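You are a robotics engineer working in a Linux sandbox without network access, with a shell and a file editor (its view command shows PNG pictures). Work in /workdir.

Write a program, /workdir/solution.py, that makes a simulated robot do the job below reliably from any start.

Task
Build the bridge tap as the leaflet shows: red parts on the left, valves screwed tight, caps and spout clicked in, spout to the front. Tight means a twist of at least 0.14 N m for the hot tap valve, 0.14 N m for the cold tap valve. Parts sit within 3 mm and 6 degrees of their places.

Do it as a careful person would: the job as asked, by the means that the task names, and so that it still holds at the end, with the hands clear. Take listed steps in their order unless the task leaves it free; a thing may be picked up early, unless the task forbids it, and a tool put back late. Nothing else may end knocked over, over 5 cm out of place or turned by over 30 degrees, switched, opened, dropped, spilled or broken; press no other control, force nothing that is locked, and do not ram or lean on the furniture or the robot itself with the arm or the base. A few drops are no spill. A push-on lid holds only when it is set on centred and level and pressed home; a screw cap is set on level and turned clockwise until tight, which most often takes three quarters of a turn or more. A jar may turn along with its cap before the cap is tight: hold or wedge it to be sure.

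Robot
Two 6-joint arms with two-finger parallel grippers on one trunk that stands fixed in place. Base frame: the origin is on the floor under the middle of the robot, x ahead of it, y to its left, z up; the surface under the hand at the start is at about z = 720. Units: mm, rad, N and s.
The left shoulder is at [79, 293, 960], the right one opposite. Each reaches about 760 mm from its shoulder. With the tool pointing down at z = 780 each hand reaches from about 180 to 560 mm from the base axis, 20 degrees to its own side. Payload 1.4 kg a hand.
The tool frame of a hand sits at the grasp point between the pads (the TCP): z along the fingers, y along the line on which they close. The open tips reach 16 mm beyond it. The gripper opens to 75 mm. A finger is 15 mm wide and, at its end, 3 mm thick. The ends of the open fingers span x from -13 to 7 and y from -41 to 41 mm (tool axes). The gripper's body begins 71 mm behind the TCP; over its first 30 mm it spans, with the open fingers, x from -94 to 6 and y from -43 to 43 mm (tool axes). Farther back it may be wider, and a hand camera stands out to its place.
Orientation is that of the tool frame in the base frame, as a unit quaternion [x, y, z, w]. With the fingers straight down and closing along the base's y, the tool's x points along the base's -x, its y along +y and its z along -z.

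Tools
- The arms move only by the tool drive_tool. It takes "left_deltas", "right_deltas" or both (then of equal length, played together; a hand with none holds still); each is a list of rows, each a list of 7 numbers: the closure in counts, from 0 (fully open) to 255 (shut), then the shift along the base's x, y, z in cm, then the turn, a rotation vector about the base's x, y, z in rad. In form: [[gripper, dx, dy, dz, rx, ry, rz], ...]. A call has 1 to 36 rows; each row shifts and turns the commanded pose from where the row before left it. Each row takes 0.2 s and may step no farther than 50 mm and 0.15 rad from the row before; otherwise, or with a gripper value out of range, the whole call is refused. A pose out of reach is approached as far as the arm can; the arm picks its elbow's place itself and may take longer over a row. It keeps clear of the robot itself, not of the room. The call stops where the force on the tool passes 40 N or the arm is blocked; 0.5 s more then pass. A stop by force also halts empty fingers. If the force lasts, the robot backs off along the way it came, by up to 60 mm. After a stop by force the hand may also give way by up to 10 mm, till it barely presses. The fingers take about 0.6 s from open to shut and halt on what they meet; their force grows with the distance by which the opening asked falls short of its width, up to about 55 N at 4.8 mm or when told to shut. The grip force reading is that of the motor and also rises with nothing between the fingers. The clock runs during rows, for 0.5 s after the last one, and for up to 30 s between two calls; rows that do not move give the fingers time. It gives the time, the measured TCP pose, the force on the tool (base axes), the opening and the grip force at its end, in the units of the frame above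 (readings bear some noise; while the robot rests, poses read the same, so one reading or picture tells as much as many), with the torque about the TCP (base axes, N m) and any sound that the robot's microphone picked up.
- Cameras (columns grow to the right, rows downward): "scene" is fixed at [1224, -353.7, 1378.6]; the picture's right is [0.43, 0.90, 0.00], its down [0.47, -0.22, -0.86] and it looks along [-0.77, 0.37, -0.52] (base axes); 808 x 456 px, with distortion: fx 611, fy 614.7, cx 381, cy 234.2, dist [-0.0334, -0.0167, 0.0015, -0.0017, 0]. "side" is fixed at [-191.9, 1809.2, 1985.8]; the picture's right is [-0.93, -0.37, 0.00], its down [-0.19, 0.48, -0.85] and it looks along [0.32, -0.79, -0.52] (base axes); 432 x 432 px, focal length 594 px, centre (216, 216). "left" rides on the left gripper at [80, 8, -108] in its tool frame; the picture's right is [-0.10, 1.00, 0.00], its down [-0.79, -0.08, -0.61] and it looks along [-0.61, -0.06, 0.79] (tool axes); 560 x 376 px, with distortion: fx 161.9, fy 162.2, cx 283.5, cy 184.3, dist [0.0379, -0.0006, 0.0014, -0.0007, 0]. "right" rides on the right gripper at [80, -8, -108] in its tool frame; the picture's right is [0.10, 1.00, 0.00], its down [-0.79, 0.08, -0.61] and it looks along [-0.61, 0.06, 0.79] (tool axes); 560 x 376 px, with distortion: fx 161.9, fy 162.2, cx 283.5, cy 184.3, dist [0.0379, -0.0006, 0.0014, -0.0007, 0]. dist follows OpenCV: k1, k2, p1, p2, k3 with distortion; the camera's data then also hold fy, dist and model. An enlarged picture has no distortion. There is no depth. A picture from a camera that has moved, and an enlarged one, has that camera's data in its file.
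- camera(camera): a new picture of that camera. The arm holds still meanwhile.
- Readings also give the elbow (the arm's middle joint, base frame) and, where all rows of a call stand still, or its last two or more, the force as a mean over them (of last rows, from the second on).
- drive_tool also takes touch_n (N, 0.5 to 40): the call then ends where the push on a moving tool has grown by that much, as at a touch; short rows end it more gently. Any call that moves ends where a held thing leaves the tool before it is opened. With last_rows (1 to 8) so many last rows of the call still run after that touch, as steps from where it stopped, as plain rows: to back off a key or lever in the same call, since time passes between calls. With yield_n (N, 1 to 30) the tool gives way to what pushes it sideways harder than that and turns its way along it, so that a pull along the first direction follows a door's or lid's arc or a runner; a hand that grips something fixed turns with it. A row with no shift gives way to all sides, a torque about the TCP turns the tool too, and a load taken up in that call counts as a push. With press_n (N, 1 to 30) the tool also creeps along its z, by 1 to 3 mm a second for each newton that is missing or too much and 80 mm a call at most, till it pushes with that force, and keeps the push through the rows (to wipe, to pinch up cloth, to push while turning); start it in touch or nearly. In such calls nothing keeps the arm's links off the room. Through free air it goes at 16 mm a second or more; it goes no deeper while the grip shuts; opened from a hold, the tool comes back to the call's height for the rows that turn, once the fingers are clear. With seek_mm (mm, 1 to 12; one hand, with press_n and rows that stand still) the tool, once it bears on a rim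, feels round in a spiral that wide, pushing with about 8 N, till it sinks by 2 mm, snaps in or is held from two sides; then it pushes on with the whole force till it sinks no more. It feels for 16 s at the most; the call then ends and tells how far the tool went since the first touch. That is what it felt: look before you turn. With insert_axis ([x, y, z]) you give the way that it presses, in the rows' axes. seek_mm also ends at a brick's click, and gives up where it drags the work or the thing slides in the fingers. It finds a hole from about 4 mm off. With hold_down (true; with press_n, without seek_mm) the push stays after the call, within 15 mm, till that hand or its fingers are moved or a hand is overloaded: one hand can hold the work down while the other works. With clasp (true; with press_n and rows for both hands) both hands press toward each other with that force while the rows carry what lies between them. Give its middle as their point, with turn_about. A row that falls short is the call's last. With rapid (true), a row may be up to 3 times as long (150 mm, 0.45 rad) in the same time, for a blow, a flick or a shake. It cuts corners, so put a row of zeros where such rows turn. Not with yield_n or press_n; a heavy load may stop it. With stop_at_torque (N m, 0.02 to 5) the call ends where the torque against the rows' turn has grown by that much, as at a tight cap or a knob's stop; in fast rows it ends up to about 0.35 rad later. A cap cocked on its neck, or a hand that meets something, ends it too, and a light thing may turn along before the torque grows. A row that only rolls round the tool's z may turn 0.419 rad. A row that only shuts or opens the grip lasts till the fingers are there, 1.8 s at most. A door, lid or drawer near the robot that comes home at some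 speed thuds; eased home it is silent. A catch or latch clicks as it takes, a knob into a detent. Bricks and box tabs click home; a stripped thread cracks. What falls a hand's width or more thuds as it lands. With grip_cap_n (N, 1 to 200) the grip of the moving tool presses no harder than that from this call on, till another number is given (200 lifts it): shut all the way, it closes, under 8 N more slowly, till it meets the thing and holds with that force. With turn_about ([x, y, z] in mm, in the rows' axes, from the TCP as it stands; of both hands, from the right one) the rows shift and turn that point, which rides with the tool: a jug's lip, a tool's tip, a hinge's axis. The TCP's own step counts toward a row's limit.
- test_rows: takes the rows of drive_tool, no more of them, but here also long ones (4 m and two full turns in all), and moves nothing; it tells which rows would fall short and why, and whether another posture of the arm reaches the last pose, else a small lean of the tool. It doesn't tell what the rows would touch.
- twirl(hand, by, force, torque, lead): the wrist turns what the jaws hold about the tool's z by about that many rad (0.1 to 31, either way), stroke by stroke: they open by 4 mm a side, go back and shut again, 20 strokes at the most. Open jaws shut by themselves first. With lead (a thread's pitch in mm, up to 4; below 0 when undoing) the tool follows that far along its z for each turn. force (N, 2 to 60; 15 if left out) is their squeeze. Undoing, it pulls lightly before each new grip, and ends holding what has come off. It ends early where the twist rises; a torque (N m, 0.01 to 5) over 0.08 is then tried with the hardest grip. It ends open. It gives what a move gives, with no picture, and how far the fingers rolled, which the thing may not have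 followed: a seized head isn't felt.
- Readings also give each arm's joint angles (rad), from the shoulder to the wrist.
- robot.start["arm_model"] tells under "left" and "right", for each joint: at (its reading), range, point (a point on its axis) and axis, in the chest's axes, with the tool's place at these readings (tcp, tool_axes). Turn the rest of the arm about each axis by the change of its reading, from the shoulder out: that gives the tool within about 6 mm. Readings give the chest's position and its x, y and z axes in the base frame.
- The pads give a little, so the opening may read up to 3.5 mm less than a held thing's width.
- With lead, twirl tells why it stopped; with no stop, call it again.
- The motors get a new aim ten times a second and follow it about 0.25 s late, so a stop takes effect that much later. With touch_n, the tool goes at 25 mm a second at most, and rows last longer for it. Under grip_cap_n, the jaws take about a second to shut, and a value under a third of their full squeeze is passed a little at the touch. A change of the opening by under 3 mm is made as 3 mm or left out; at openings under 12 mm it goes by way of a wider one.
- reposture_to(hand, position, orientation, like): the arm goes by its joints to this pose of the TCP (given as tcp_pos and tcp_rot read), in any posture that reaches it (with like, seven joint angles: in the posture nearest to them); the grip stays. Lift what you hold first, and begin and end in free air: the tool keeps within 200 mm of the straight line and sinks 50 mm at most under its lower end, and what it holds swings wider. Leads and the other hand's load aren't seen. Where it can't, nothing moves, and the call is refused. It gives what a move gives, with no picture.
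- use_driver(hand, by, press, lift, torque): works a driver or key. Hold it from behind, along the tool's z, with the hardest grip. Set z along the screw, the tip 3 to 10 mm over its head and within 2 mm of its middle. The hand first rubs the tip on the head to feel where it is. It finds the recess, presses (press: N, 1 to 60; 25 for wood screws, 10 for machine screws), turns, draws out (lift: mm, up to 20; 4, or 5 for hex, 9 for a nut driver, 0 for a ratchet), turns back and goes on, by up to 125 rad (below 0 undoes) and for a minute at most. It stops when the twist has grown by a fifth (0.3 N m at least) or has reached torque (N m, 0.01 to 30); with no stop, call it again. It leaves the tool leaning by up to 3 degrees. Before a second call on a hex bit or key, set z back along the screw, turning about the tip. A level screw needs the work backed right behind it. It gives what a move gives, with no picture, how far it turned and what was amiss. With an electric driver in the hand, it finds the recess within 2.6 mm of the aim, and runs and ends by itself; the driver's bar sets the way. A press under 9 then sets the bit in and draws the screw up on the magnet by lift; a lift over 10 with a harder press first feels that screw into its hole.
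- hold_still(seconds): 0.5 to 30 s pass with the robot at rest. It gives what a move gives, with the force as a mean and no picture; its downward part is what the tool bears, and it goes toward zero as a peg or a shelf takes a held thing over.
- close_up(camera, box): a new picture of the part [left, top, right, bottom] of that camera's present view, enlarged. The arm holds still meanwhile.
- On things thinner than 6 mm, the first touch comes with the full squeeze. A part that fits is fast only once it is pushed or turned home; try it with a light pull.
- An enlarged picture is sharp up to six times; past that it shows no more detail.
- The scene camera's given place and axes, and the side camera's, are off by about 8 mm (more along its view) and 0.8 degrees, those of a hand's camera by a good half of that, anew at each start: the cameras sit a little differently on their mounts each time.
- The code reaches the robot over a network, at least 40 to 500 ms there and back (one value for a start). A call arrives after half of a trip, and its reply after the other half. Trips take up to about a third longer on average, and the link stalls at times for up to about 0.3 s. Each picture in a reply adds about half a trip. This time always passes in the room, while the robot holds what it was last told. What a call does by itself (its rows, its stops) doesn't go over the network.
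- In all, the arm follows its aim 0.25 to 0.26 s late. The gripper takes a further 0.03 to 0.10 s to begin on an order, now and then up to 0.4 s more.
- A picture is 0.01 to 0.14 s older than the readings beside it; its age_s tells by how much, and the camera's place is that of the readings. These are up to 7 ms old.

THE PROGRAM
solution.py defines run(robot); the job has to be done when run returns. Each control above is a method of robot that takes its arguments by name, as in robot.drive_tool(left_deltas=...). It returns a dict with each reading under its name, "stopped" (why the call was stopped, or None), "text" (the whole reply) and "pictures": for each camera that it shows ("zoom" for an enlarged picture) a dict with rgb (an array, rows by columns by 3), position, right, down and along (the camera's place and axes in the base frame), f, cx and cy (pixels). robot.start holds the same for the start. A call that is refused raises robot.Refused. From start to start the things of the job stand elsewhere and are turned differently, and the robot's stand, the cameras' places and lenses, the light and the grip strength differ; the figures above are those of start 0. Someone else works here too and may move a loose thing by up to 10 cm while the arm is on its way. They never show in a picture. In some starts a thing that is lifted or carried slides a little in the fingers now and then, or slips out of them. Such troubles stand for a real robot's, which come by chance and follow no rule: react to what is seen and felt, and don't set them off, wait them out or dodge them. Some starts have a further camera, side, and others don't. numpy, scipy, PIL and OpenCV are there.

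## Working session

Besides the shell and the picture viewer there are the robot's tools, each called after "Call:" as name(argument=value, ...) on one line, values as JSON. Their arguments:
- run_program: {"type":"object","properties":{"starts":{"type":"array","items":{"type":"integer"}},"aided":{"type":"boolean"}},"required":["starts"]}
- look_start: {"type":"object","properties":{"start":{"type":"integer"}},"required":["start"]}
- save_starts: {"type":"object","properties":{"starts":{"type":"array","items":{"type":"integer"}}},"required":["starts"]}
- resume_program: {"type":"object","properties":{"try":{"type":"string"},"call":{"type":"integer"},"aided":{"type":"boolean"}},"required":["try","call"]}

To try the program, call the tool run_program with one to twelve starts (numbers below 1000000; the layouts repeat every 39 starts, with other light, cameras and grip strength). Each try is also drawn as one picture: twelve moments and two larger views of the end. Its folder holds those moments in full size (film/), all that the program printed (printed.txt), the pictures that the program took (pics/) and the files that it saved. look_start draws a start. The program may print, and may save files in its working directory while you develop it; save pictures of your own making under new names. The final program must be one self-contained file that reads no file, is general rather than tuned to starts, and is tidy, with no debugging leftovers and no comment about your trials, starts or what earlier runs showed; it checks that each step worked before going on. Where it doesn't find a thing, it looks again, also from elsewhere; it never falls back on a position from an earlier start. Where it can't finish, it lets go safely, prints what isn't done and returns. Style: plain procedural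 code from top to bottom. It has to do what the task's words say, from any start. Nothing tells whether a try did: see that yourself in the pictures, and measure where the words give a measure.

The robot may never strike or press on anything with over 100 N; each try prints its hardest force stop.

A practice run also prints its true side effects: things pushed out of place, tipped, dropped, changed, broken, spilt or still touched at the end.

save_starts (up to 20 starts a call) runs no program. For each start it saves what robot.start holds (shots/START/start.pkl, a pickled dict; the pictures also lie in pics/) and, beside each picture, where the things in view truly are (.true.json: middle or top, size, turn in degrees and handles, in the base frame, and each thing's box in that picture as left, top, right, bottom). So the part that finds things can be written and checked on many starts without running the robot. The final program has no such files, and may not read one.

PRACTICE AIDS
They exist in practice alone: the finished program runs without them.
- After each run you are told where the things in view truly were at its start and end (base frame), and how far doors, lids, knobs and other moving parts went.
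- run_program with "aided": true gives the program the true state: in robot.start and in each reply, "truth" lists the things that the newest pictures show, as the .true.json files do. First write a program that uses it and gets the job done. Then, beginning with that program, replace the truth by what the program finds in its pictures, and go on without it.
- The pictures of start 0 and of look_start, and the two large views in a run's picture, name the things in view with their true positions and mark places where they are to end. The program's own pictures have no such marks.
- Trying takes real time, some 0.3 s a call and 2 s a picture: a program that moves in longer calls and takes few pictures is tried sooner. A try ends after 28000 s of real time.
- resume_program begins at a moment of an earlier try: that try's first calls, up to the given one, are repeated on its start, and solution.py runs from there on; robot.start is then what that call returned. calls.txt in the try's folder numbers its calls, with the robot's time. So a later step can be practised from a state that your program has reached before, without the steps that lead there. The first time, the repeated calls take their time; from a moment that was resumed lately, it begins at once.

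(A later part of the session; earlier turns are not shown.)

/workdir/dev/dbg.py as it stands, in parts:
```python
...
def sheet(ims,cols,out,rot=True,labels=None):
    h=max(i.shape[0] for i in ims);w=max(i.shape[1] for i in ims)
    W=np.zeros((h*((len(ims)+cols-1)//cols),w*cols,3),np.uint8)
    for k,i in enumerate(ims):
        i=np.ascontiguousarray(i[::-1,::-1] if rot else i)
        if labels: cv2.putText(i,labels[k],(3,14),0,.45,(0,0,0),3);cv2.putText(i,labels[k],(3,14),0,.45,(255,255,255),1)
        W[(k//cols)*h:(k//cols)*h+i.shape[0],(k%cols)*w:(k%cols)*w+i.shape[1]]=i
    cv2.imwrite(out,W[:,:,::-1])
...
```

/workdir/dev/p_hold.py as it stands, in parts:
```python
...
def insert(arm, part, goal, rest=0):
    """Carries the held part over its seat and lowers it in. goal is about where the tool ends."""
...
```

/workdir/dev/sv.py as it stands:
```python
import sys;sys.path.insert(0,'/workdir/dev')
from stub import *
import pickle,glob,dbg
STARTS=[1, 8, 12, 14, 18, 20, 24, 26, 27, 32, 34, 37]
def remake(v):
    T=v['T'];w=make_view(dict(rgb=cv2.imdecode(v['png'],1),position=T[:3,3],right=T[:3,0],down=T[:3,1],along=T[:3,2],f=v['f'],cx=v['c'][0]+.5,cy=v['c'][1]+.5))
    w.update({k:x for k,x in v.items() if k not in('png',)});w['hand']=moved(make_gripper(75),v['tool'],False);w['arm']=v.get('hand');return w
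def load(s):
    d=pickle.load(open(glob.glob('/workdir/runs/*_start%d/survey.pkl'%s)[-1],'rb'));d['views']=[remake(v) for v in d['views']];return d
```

View /tmp/m.png

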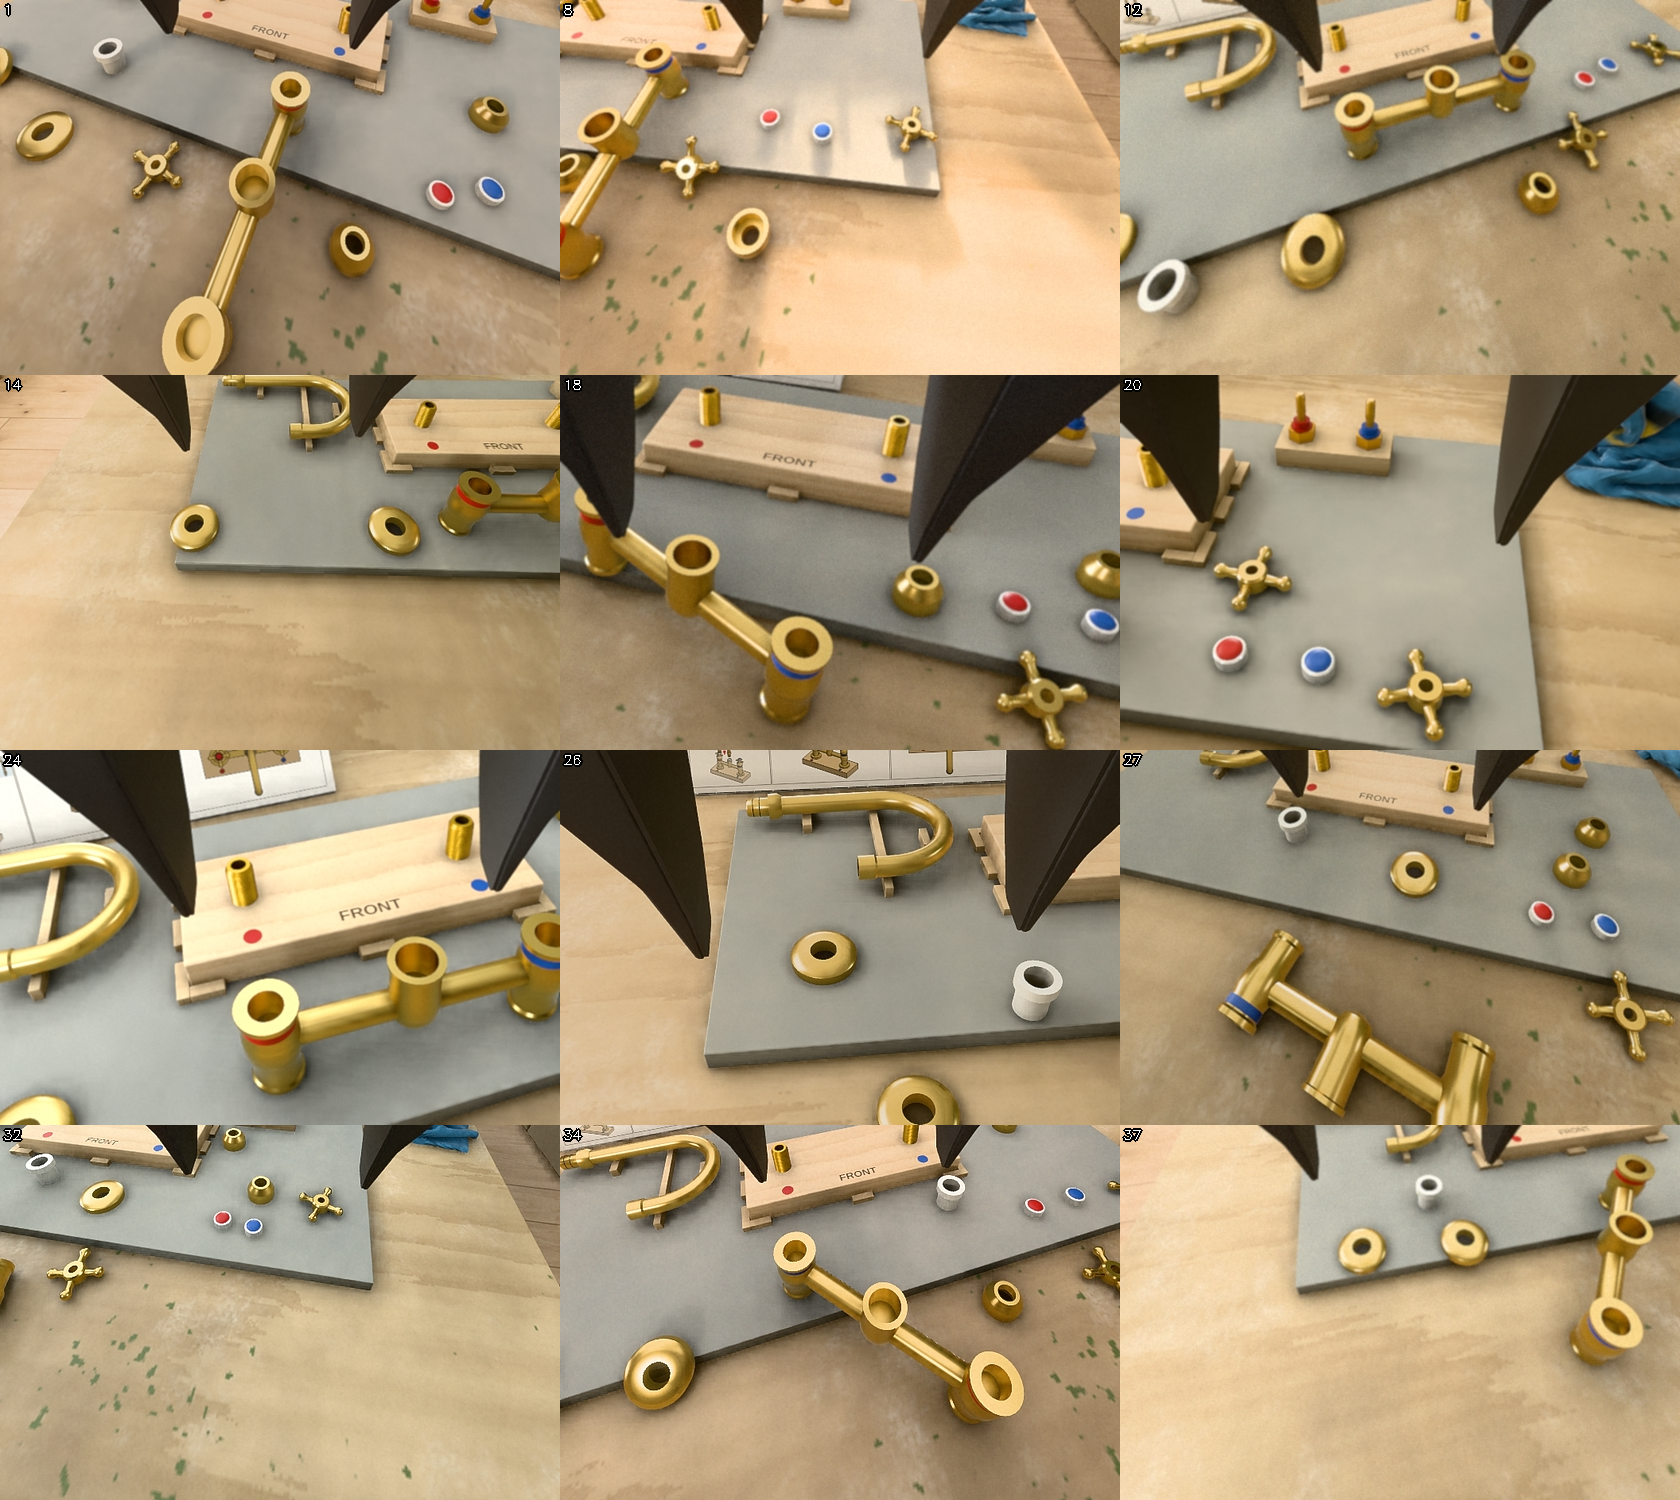

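```bash
cd /workdir; python3 - <<'E'
import sys;sys.path.insert(0,'/workdir/dev')
from sv import *
ims=[]
for k,s in enumerate(STARTS):
    d=load(s);o=[v for v in d['views'] if v['what']=='over'];v=o[[0,2,4,6,1,3,5,7][k%8]]
    r,g,b=cv2.split(np.log(cv2.GaussianBlur(v['rgb'],(0,0),1)+12))
    yel=(g-b)-.6*(r-g)
    ims.append(cv2.applyColorMap(np.clip((yel+.2)*255/1.2,0,255).astype(np.uint8),cv2.COLORMAP_TURBO)[:,:,::-1])
dbg.sheet(ims,3,'/tmp/m.png',labels=[str(s) for s in STARTS])
E
```

```text
(no output)
```

View /tmp/m.png

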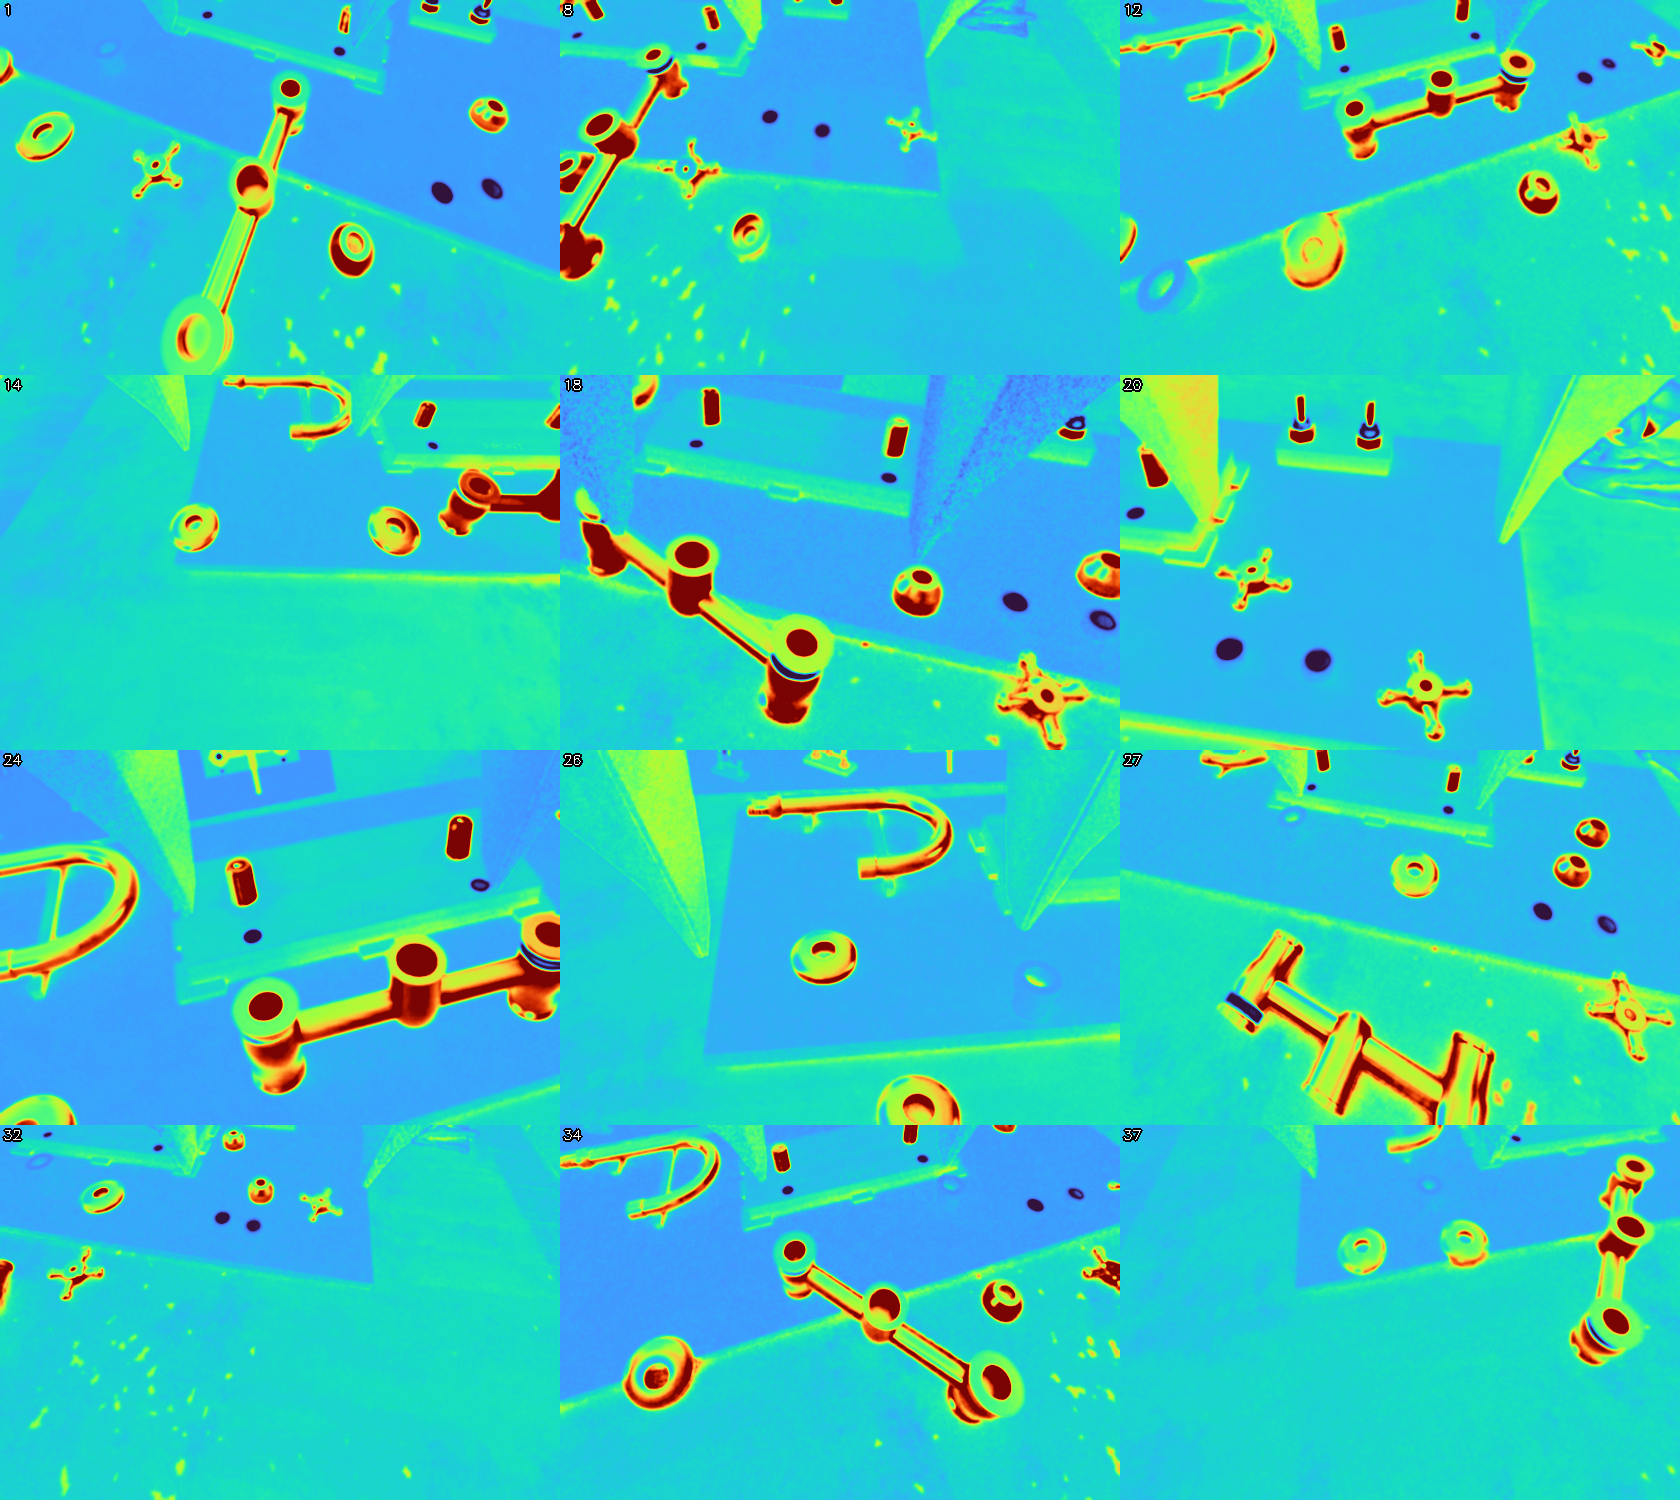

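```bash
cd /workdir; python3 - <<'E'
import sys;sys.path.insert(0,'/workdir/dev')
from sv import *
ims=[];lab=[]
for s in (8,20,24,14,37,34):
    d=load(s)
    for v in d['views']:
        if v['what']=='zoom' and (v['thing']['tilt'] or len(ims)%5==0) and 'spout' not in v['thing']['name'][-5:]: ims.append(cv2.resize(v['rgb'].astype(np.uint8),None,fx=.5,fy=.5,interpolation=cv2.INTER_AREA));lab.append('%d %s %d'%(s,v['thing']['name'][-8:],v['thing']['tilt']))
print(len(ims))
dbg.sheet(ims[:36],6,'/tmp/m.png',labels=lab)
E
```

```text
31
```

View /tmp/m.png

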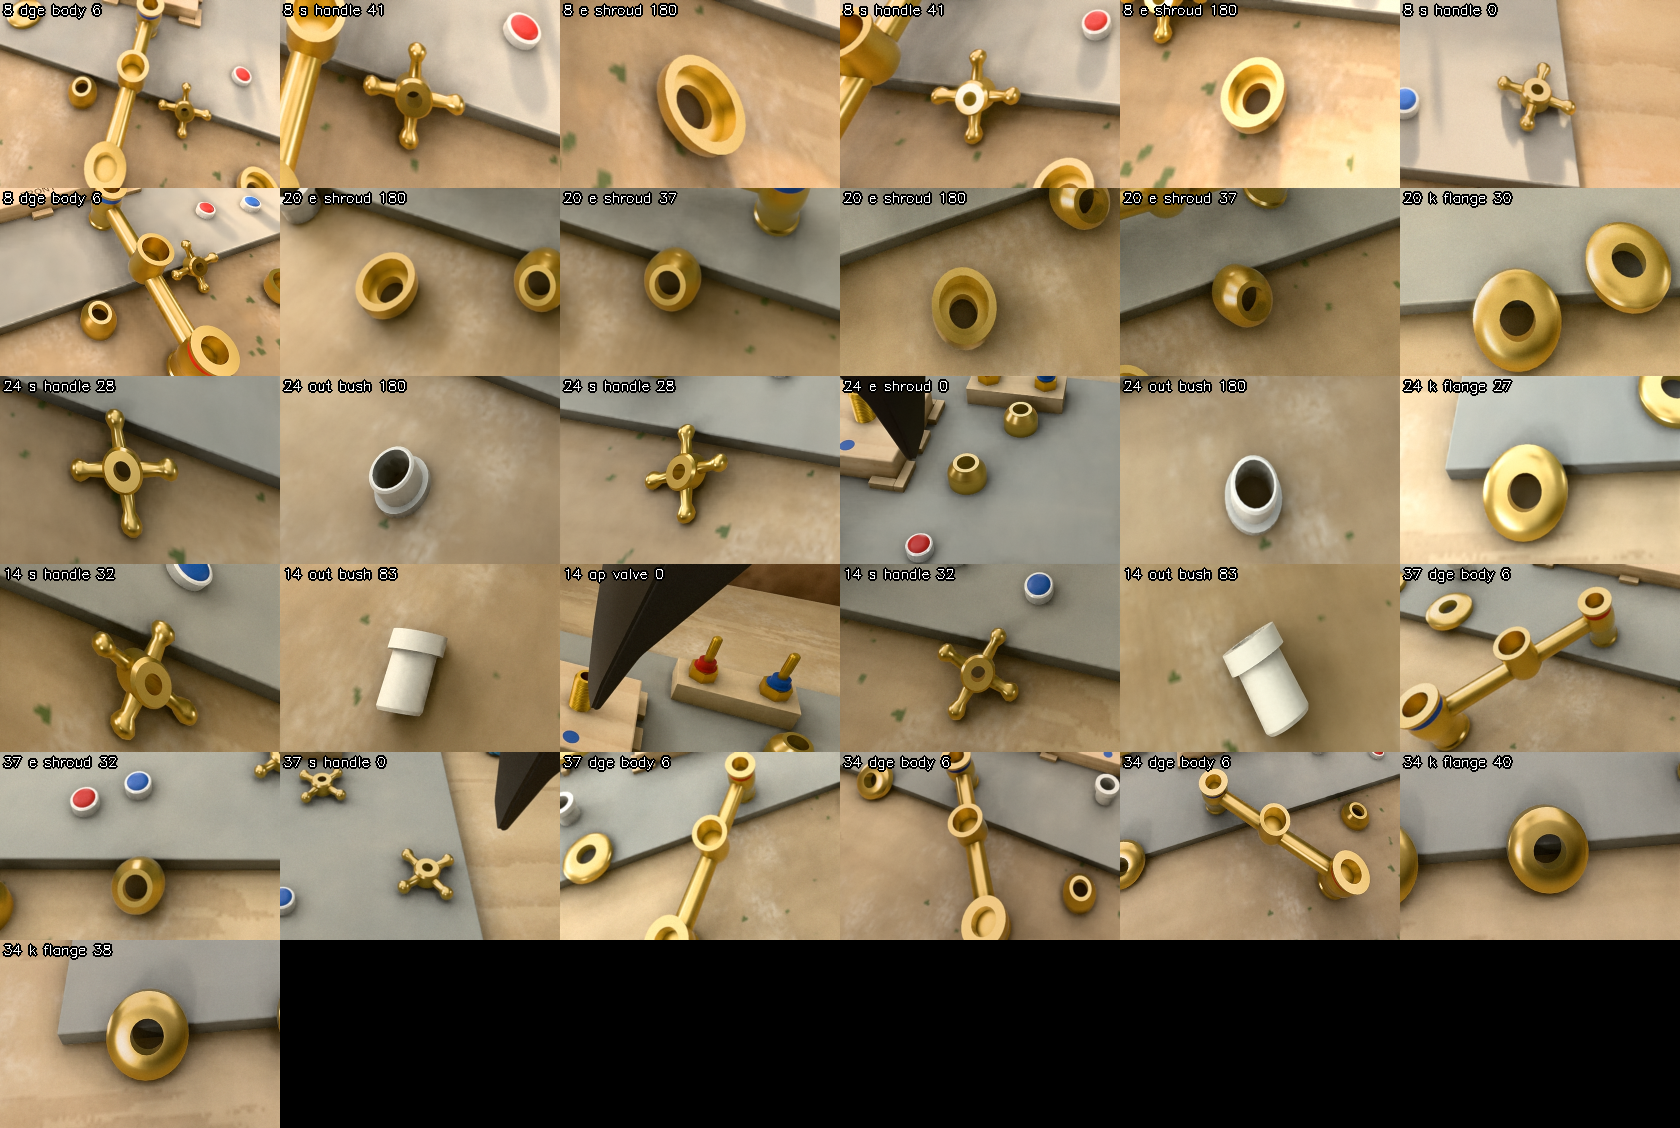

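```bash
cd /workdir/dev; wc -l *.py; cat p_math.py p_solid.py
```

```text
   72 base0.py
   25 c1.py
   48 c2.py
   34 c3.py
   20 dbg.py
  110 dims.py
   24 exp_insert.py
   38 fake.py
   49 hooks.py
   26 kin.py
  143 p_arm.py
  117 p_fit.py
  196 p_hold.py
   86 p_math.py
  119 p_parts.py
  197 p_plan.py
  119 p_see.py
  179 p_solid.py
   46 p_start.py
  123 p_work.py
   21 plot.py
   34 refine.py
   15 stub.py
    9 sv.py
   26 t1.py
   24 t2.py
   12 t3.py
   10 t4.py
   25 tr.py
 1947 total
import itertools

import numpy as np
import cv2
from scipy.optimize import least_squares
from scipy.spatial import ConvexHull
from scipy.spatial.transform import Rotation

X, Y, Z = np.eye(3)


# ---------------------------------------------------------------- poses (4 x 4, mm)

def unit(v):
    return np.asarray(v, float) / (np.linalg.norm(v) + 1e-12)


def rot(vector):
    return cv2.Rodrigues(np.array(vector, float))[0]


def rotvec(R):
    return Rotation.from_matrix(R).as_rotvec()


def pose(p=(0, 0, 0), R=None):
    T = np.eye(4)
    T[:3, 3] = p
    if R is not None:
        T[:3, :3] = R
    return T


def inv(T):
    return pose(-T[:3, :3].T @ T[:3, 3], T[:3, :3].T)


def apply(T, points):
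    points = np.asarray(points, float)
    if T.ndim == 3:
        return points @ T[:, :3, :3].transpose(0, 2, 1) + (T[:, :3, 3] if points.ndim == 1 else T[:, None, :3, 3])
    return points @ T[:3, :3].T + T[:3, 3]


def shifted(T, by):
    return pose(by) @ T


def turned(T, vector, about):
    R = rot(vector)
    return pose(about - R @ about, R) @ T


def swing(a, b):
    """The smallest rotation vector that takes direction a to direction b."""
    a, b = unit(a), unit(b)
    c = np.cross(a, b)
    if np.linalg.norm(c) < 1e-9:
        return np.zeros(3) if a @ b > 0 else np.pi * unit(np.cross(a, Y if abs(a[0]) > .9 else X))
    return unit(c) * np.arctan2(np.linalg.norm(c), a @ b)


def wrap(angle, period=2 * np.pi):
    return (angle + period / 2) % period - period / 2


def heading(v):
    return np.arctan2(v[1], v[0])


def lean(T):
    return np.arccos(np.clip(T[2, 2], -1, 1))


def spin(angle):
    return pose(R=rot(Z * angle))


def between(A, B, share):
    return pose(A[:3, 3] + share * (B - A)[:3, 3], rot(share * rotvec(B[:3, :3] @ A[:3, :3].T)) @ A[:3, :3])


def tool_pose(p, azimuth, pitch):
    """The tool at p, leaning from straight down by pitch toward the azimuth."""
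    return pose(p, rot(Z * azimuth) @ rot(-Y * pitch) @ np.diag([-1., 1, -1]))
from hooks import log, show, mark, trace  # dev
from p_math import *

# ---------------------------------------------------------------- solids and their outlines

def lathe(profile, origin=(0, 0, 0), axis=Z, seen=True):
    """A turned solid. The profile runs anticlockwise through (radius, height, is the corner a visible line)."""
    a = np.array(profile, float)
    d = np.diff(a[:, :2], axis=0)
    length = np.linalg.norm(d, axis=1)
    along = d / length[:, None]
    normal = np.c_[along[:, 1], -along[:, 0]]
    T = pose(origin, rot(swing(Z, axis)))
    mid = (a[:, 1].max() + a[:, 1].min()) / 2
    return dict(T=T, rz=a[:, :2], line=a[:, 2] > 0, along=along, normal=normal, length=length, seen=seen,
                level=(normal * a[:-1, :2]).sum(1), middle=apply(T, [0, 0, mid]),
                reach=np.hypot(a[:, 0], a[:, 1] - mid).max())


def hull(points, seen=True, lined=True):
    """The convex solid round these points. Without lined, only its silhouette shows."""
    points = np.array(points, float)
    h = ConvexHull(points)
    face, corner = np.nonzero(h.neighbors > np.arange(len(h.neighbors))[:, None])
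    other = h.neighbors[face, corner]
    bent = (h.equations[face, :3] * h.equations[other, :3]).sum(1) < .9999
    face, corner, other = face[bent], corner[bent], other[bent]
    middle = points.mean(0)
    return dict(T=np.eye(4), normal=h.equations[:, :3], level=-h.equations[:, 3], seen=seen, lined=lined,
                start=points[h.simplices[face, (corner + 1) % 3]], end=points[h.simplices[face, (corner + 2) % 3]],
                faces=np.c_[face, other], middle=middle, reach=np.linalg.norm(points - middle, axis=1).max())


def box(x0, x1, y0, y1, z0, z1, seen=True):
    return hull([(x, y, z) for x in (x0, x1) for y in (y0, y1) for z in (z0, z1)], seen)


def moved(solids, T, seen=True):
    return [dict(s, T=T @ s['T'], middle=apply(T, s['middle']), seen=seen and s['seen']) for s in solids]


def spread(lengths, step):
    """For pieces of these lengths: the piece and the fraction along it of evenly spaced samples."""
    count = np.maximum(1, np.round(lengths / step)).astype(int)
    piece = np.repeat(np.arange(len(count)), count)
    return piece, (np.arange(len(piece)) - (np.cumsum(count) - count)[piece] + .5) / count[piece]


def solid_outline(s, eye, step):
    """Points, tangents and outward directions of the lines that one solid shows to an eye (its own frame)."""
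    if 'rz' not in s:
        facing = (s['normal'] @ eye > s['level'])[s['faces']].sum(1)
        shown = facing > 0 if s['lined'] else facing == 1
        start, run = s['start'][shown], (s['end'] - s['start'])[shown]
        length = np.linalg.norm(run, axis=1)
        i, t = spread(length, step)
        return start[i] + t[:, None] * run[i], (run / length[:, None])[i], s['normal'][s['faces'][shown]].sum(1)[i]
    rz, normal = s['rz'], s['normal']
    away, bearing = np.hypot(eye[0], eye[1]), heading(eye)
    i, t = spread(2 * np.pi * rz[:, 0], step)
    angle = 2 * np.pi * t
    before, after = np.maximum(i - 1, 0), np.minimum(i, len(normal) - 1)
    if np.allclose(rz[0], rz[-1]):
        before = (i - 1) % len(normal)
    front = [normal[k, 0] * away * np.cos(angle) + normal[k, 1] * eye[2] > s['level'][k] for k in (before, after)]
    keep = ((front[0] != front[1]) | (s['line'][i] & front[0])) & (rz[i, 0] > 1) & (i < len(rz) - 1)
    rings = np.c_[rz[i], angle, np.zeros((len(i), 2)), np.ones(len(i)), normal[before] + normal[after]][keep]
    with np.errstate(divide='ignore', invalid='ignore'):
        graze = (s['level'] - normal[:, 1] * eye[2]) / (normal[:, 0] * away)
    k = np.flatnonzero((np.abs(graze) < 1) & (normal[:, 0] > 0) & (s['length'] > .4 * step))
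    i, t = spread(s['length'][k], step)
    k = k[i]
    flank = np.c_[rz[k] + s['along'][k] * (t * s['length'][k])[:, None], np.arccos(graze[k]), s['along'][k],
                  np.zeros(len(k)), normal[k]]
    r, z, angle, dr, dz, around, nr, nz = np.r_[rings, flank, flank * [1, 1, -1, 1, 1, 1, 1, 1]].T
    c, n = np.cos(angle + bearing), np.sin(angle + bearing)
    return np.c_[r * c, r * n, z], np.c_[dr * c - around * n, dr * n + around * c, dz], np.c_[nr * c, nr * n, nz]


def hidden(solids, points, eye):
    """Which points have one of the solids between them and the eye."""
    out = np.zeros(len(points), bool)
    rays = eye - points
    span = np.linalg.norm(rays, axis=1)
    rays = rays / span[:, None]
    for s in solids:
        to = s['middle'] - points
        ahead = np.clip((to * rays).sum(1), 0, span)
        k = np.flatnonzero(~out & (((to - ahead[:, None] * rays) ** 2).sum(1) < s['reach'] ** 2))
        if not len(k):
            continue
        p, d = apply(inv(s['T']), points[k]), rays[k] @ s['T'][:3, :3]
        with np.errstate(divide='ignore', invalid='ignore'):
            if 'rz' in s:
                nr, nz = s['normal'].T
                g, h = s['level'] - nz * p[:, 2:], -nz * d[:, 2:]
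                a = nr ** 2 * (d[:, :2] ** 2).sum(1)[:, None] - h * h
                b = nr ** 2 * (p[:, :2] * d[:, :2]).sum(1)[:, None] - g * h
                c = nr ** 2 * (p[:, :2] ** 2).sum(1)[:, None] - g * g
                root = np.sqrt(b * b - a * c + 1e-9)
                for t in ((-b - root) / a, (-b + root) / a):
                    r = np.hypot(p[:, :1] + t * d[:, :1], p[:, 1:2] + t * d[:, 1:2]) - s['rz'][:-1, 0]
                    z = p[:, 2:] + t * d[:, 2:] - s['rz'][:-1, 1]
                    on = r * s['along'][:, 0] + z * s['along'][:, 1]
                    hit = (t > 0) & (t < span[k, None]) & (on >= 0) & (on <= s['length']) & (abs(r * nr + z * nz) < .05)
                    out[k] |= hit.any(1)
            else:
                rate = d @ s['normal'].T
                t = (s['level'] - p @ s['normal'].T) / (rate + 1e-12)
                enter, leave = np.where(rate < 0, t, 0).max(1), np.where(rate >= 0, t, 1e9).min(1)
                out[k] |= (enter < leave) & (enter < span[k])
    return out


def outline(solids, T, view, screens=(), gap=6):
    """The visible lines of a thing at pose T, about gap pixels apart: points and tangents in the thing's frame."""
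    eye = apply(inv(T), view['T'][:3, 3])
    found = []
    for s in solids:
        if s['seen']:
            step = gap * max(np.linalg.norm(s['middle'] - eye), 90) / view['f']
            p, t, n = solid_outline(s, apply(inv(s['T']), eye), step)
            found.append(np.c_[apply(s['T'], p), t @ s['T'][:3, :3].T, n @ s['T'][:3, :3].T])
    found = np.concatenate(found)
    found = found[in_view(view, apply(T, found[:, :3]), 3)]
    lifted = found[:, :3] + .25 * found[:, 6:]
    found = found[~hidden(list(solids) + moved(screens, inv(T)), lifted, eye)]
    return found[:, :3], found[:, 3:6]


def project(view, points):
    c = apply(inv(view['T']), points)
    return c[..., :2] / np.maximum(c[..., 2:], 1) * view['f'] + view['c'], c[..., 2]


def in_view(view, points, margin=0):
    uv, depth = project(view, points)
    return (depth > 20) & (uv >= margin).all(-1) & (uv <= np.array(view['rgb'].shape[1::-1]) - 1 - margin).all(-1)


def distance(solids, points, far=40):
    """How far points are from the nearest of the solids (below 0 inside one), up to far."""
    flat = points.reshape(-1, 3)
    out = np.full(len(flat), float(far))
    low, high = flat.min(0), flat.max(0)
    for s in solids:
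        span = s['reach'] + far
        if (s['middle'] < low - span).any() or (s['middle'] > high + span).any():
            continue
        k = np.flatnonzero(((flat - s['middle']) ** 2).sum(1) < span ** 2)
        p = apply(inv(s['T']), flat[k])
        if 'rz' in s:
            r, z = np.hypot(p[:, :1], p[:, 1:2]) - s['rz'][:-1, 0], p[:, 2:] - s['rz'][:-1, 1]
            on = r * s['along'][:, 0] + z * s['along'][:, 1]
            off = r * s['normal'][:, 0] + z * s['normal'][:, 1]
            d = np.sqrt((off ** 2 + (on - np.clip(on, 0, s['length'])) ** 2).min(1))
            rise = s['along'][:, 1] * s['length']
            d[(((z >= 0) != (z >= rise)) & (off * rise < 0)).sum(1) % 2 == 1] *= -1
        else:
            d = (p @ s['normal'].T - s['level']).max(1)
        out[k] = np.minimum(out[k], d)
    return out.reshape(points.shape[:-1])


def skin(solids, step):
    """Points about a step apart over the solids: on the edges of flat-sided ones, all round turned ones."""
    found = []
    for s in solids:
        if 'rz' in s:
            i, t = spread(s['length'], step)
            ring = np.r_[s['rz'][i] + s['along'][i] * (t * s['length'][i])[:, None], s['rz'][s['line']]]
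            i, t = spread(2 * np.pi * ring[:, 0], step)
            p = np.c_[ring[i, 0] * np.cos(2 * np.pi * t), ring[i, 0] * np.sin(2 * np.pi * t), ring[i, 1]]
        else:
            run = s['end'] - s['start']
            i, t = spread(np.linalg.norm(run, axis=1), step)
            p = np.r_[s['start'], s['end'], s['start'][i] + t[:, None] * run[i]]
        found.append(apply(s['T'], p))
    found = np.concatenate(found)
    return found[np.unique(np.round(found / (.6 * step)), axis=0, return_index=True)[1]]
```

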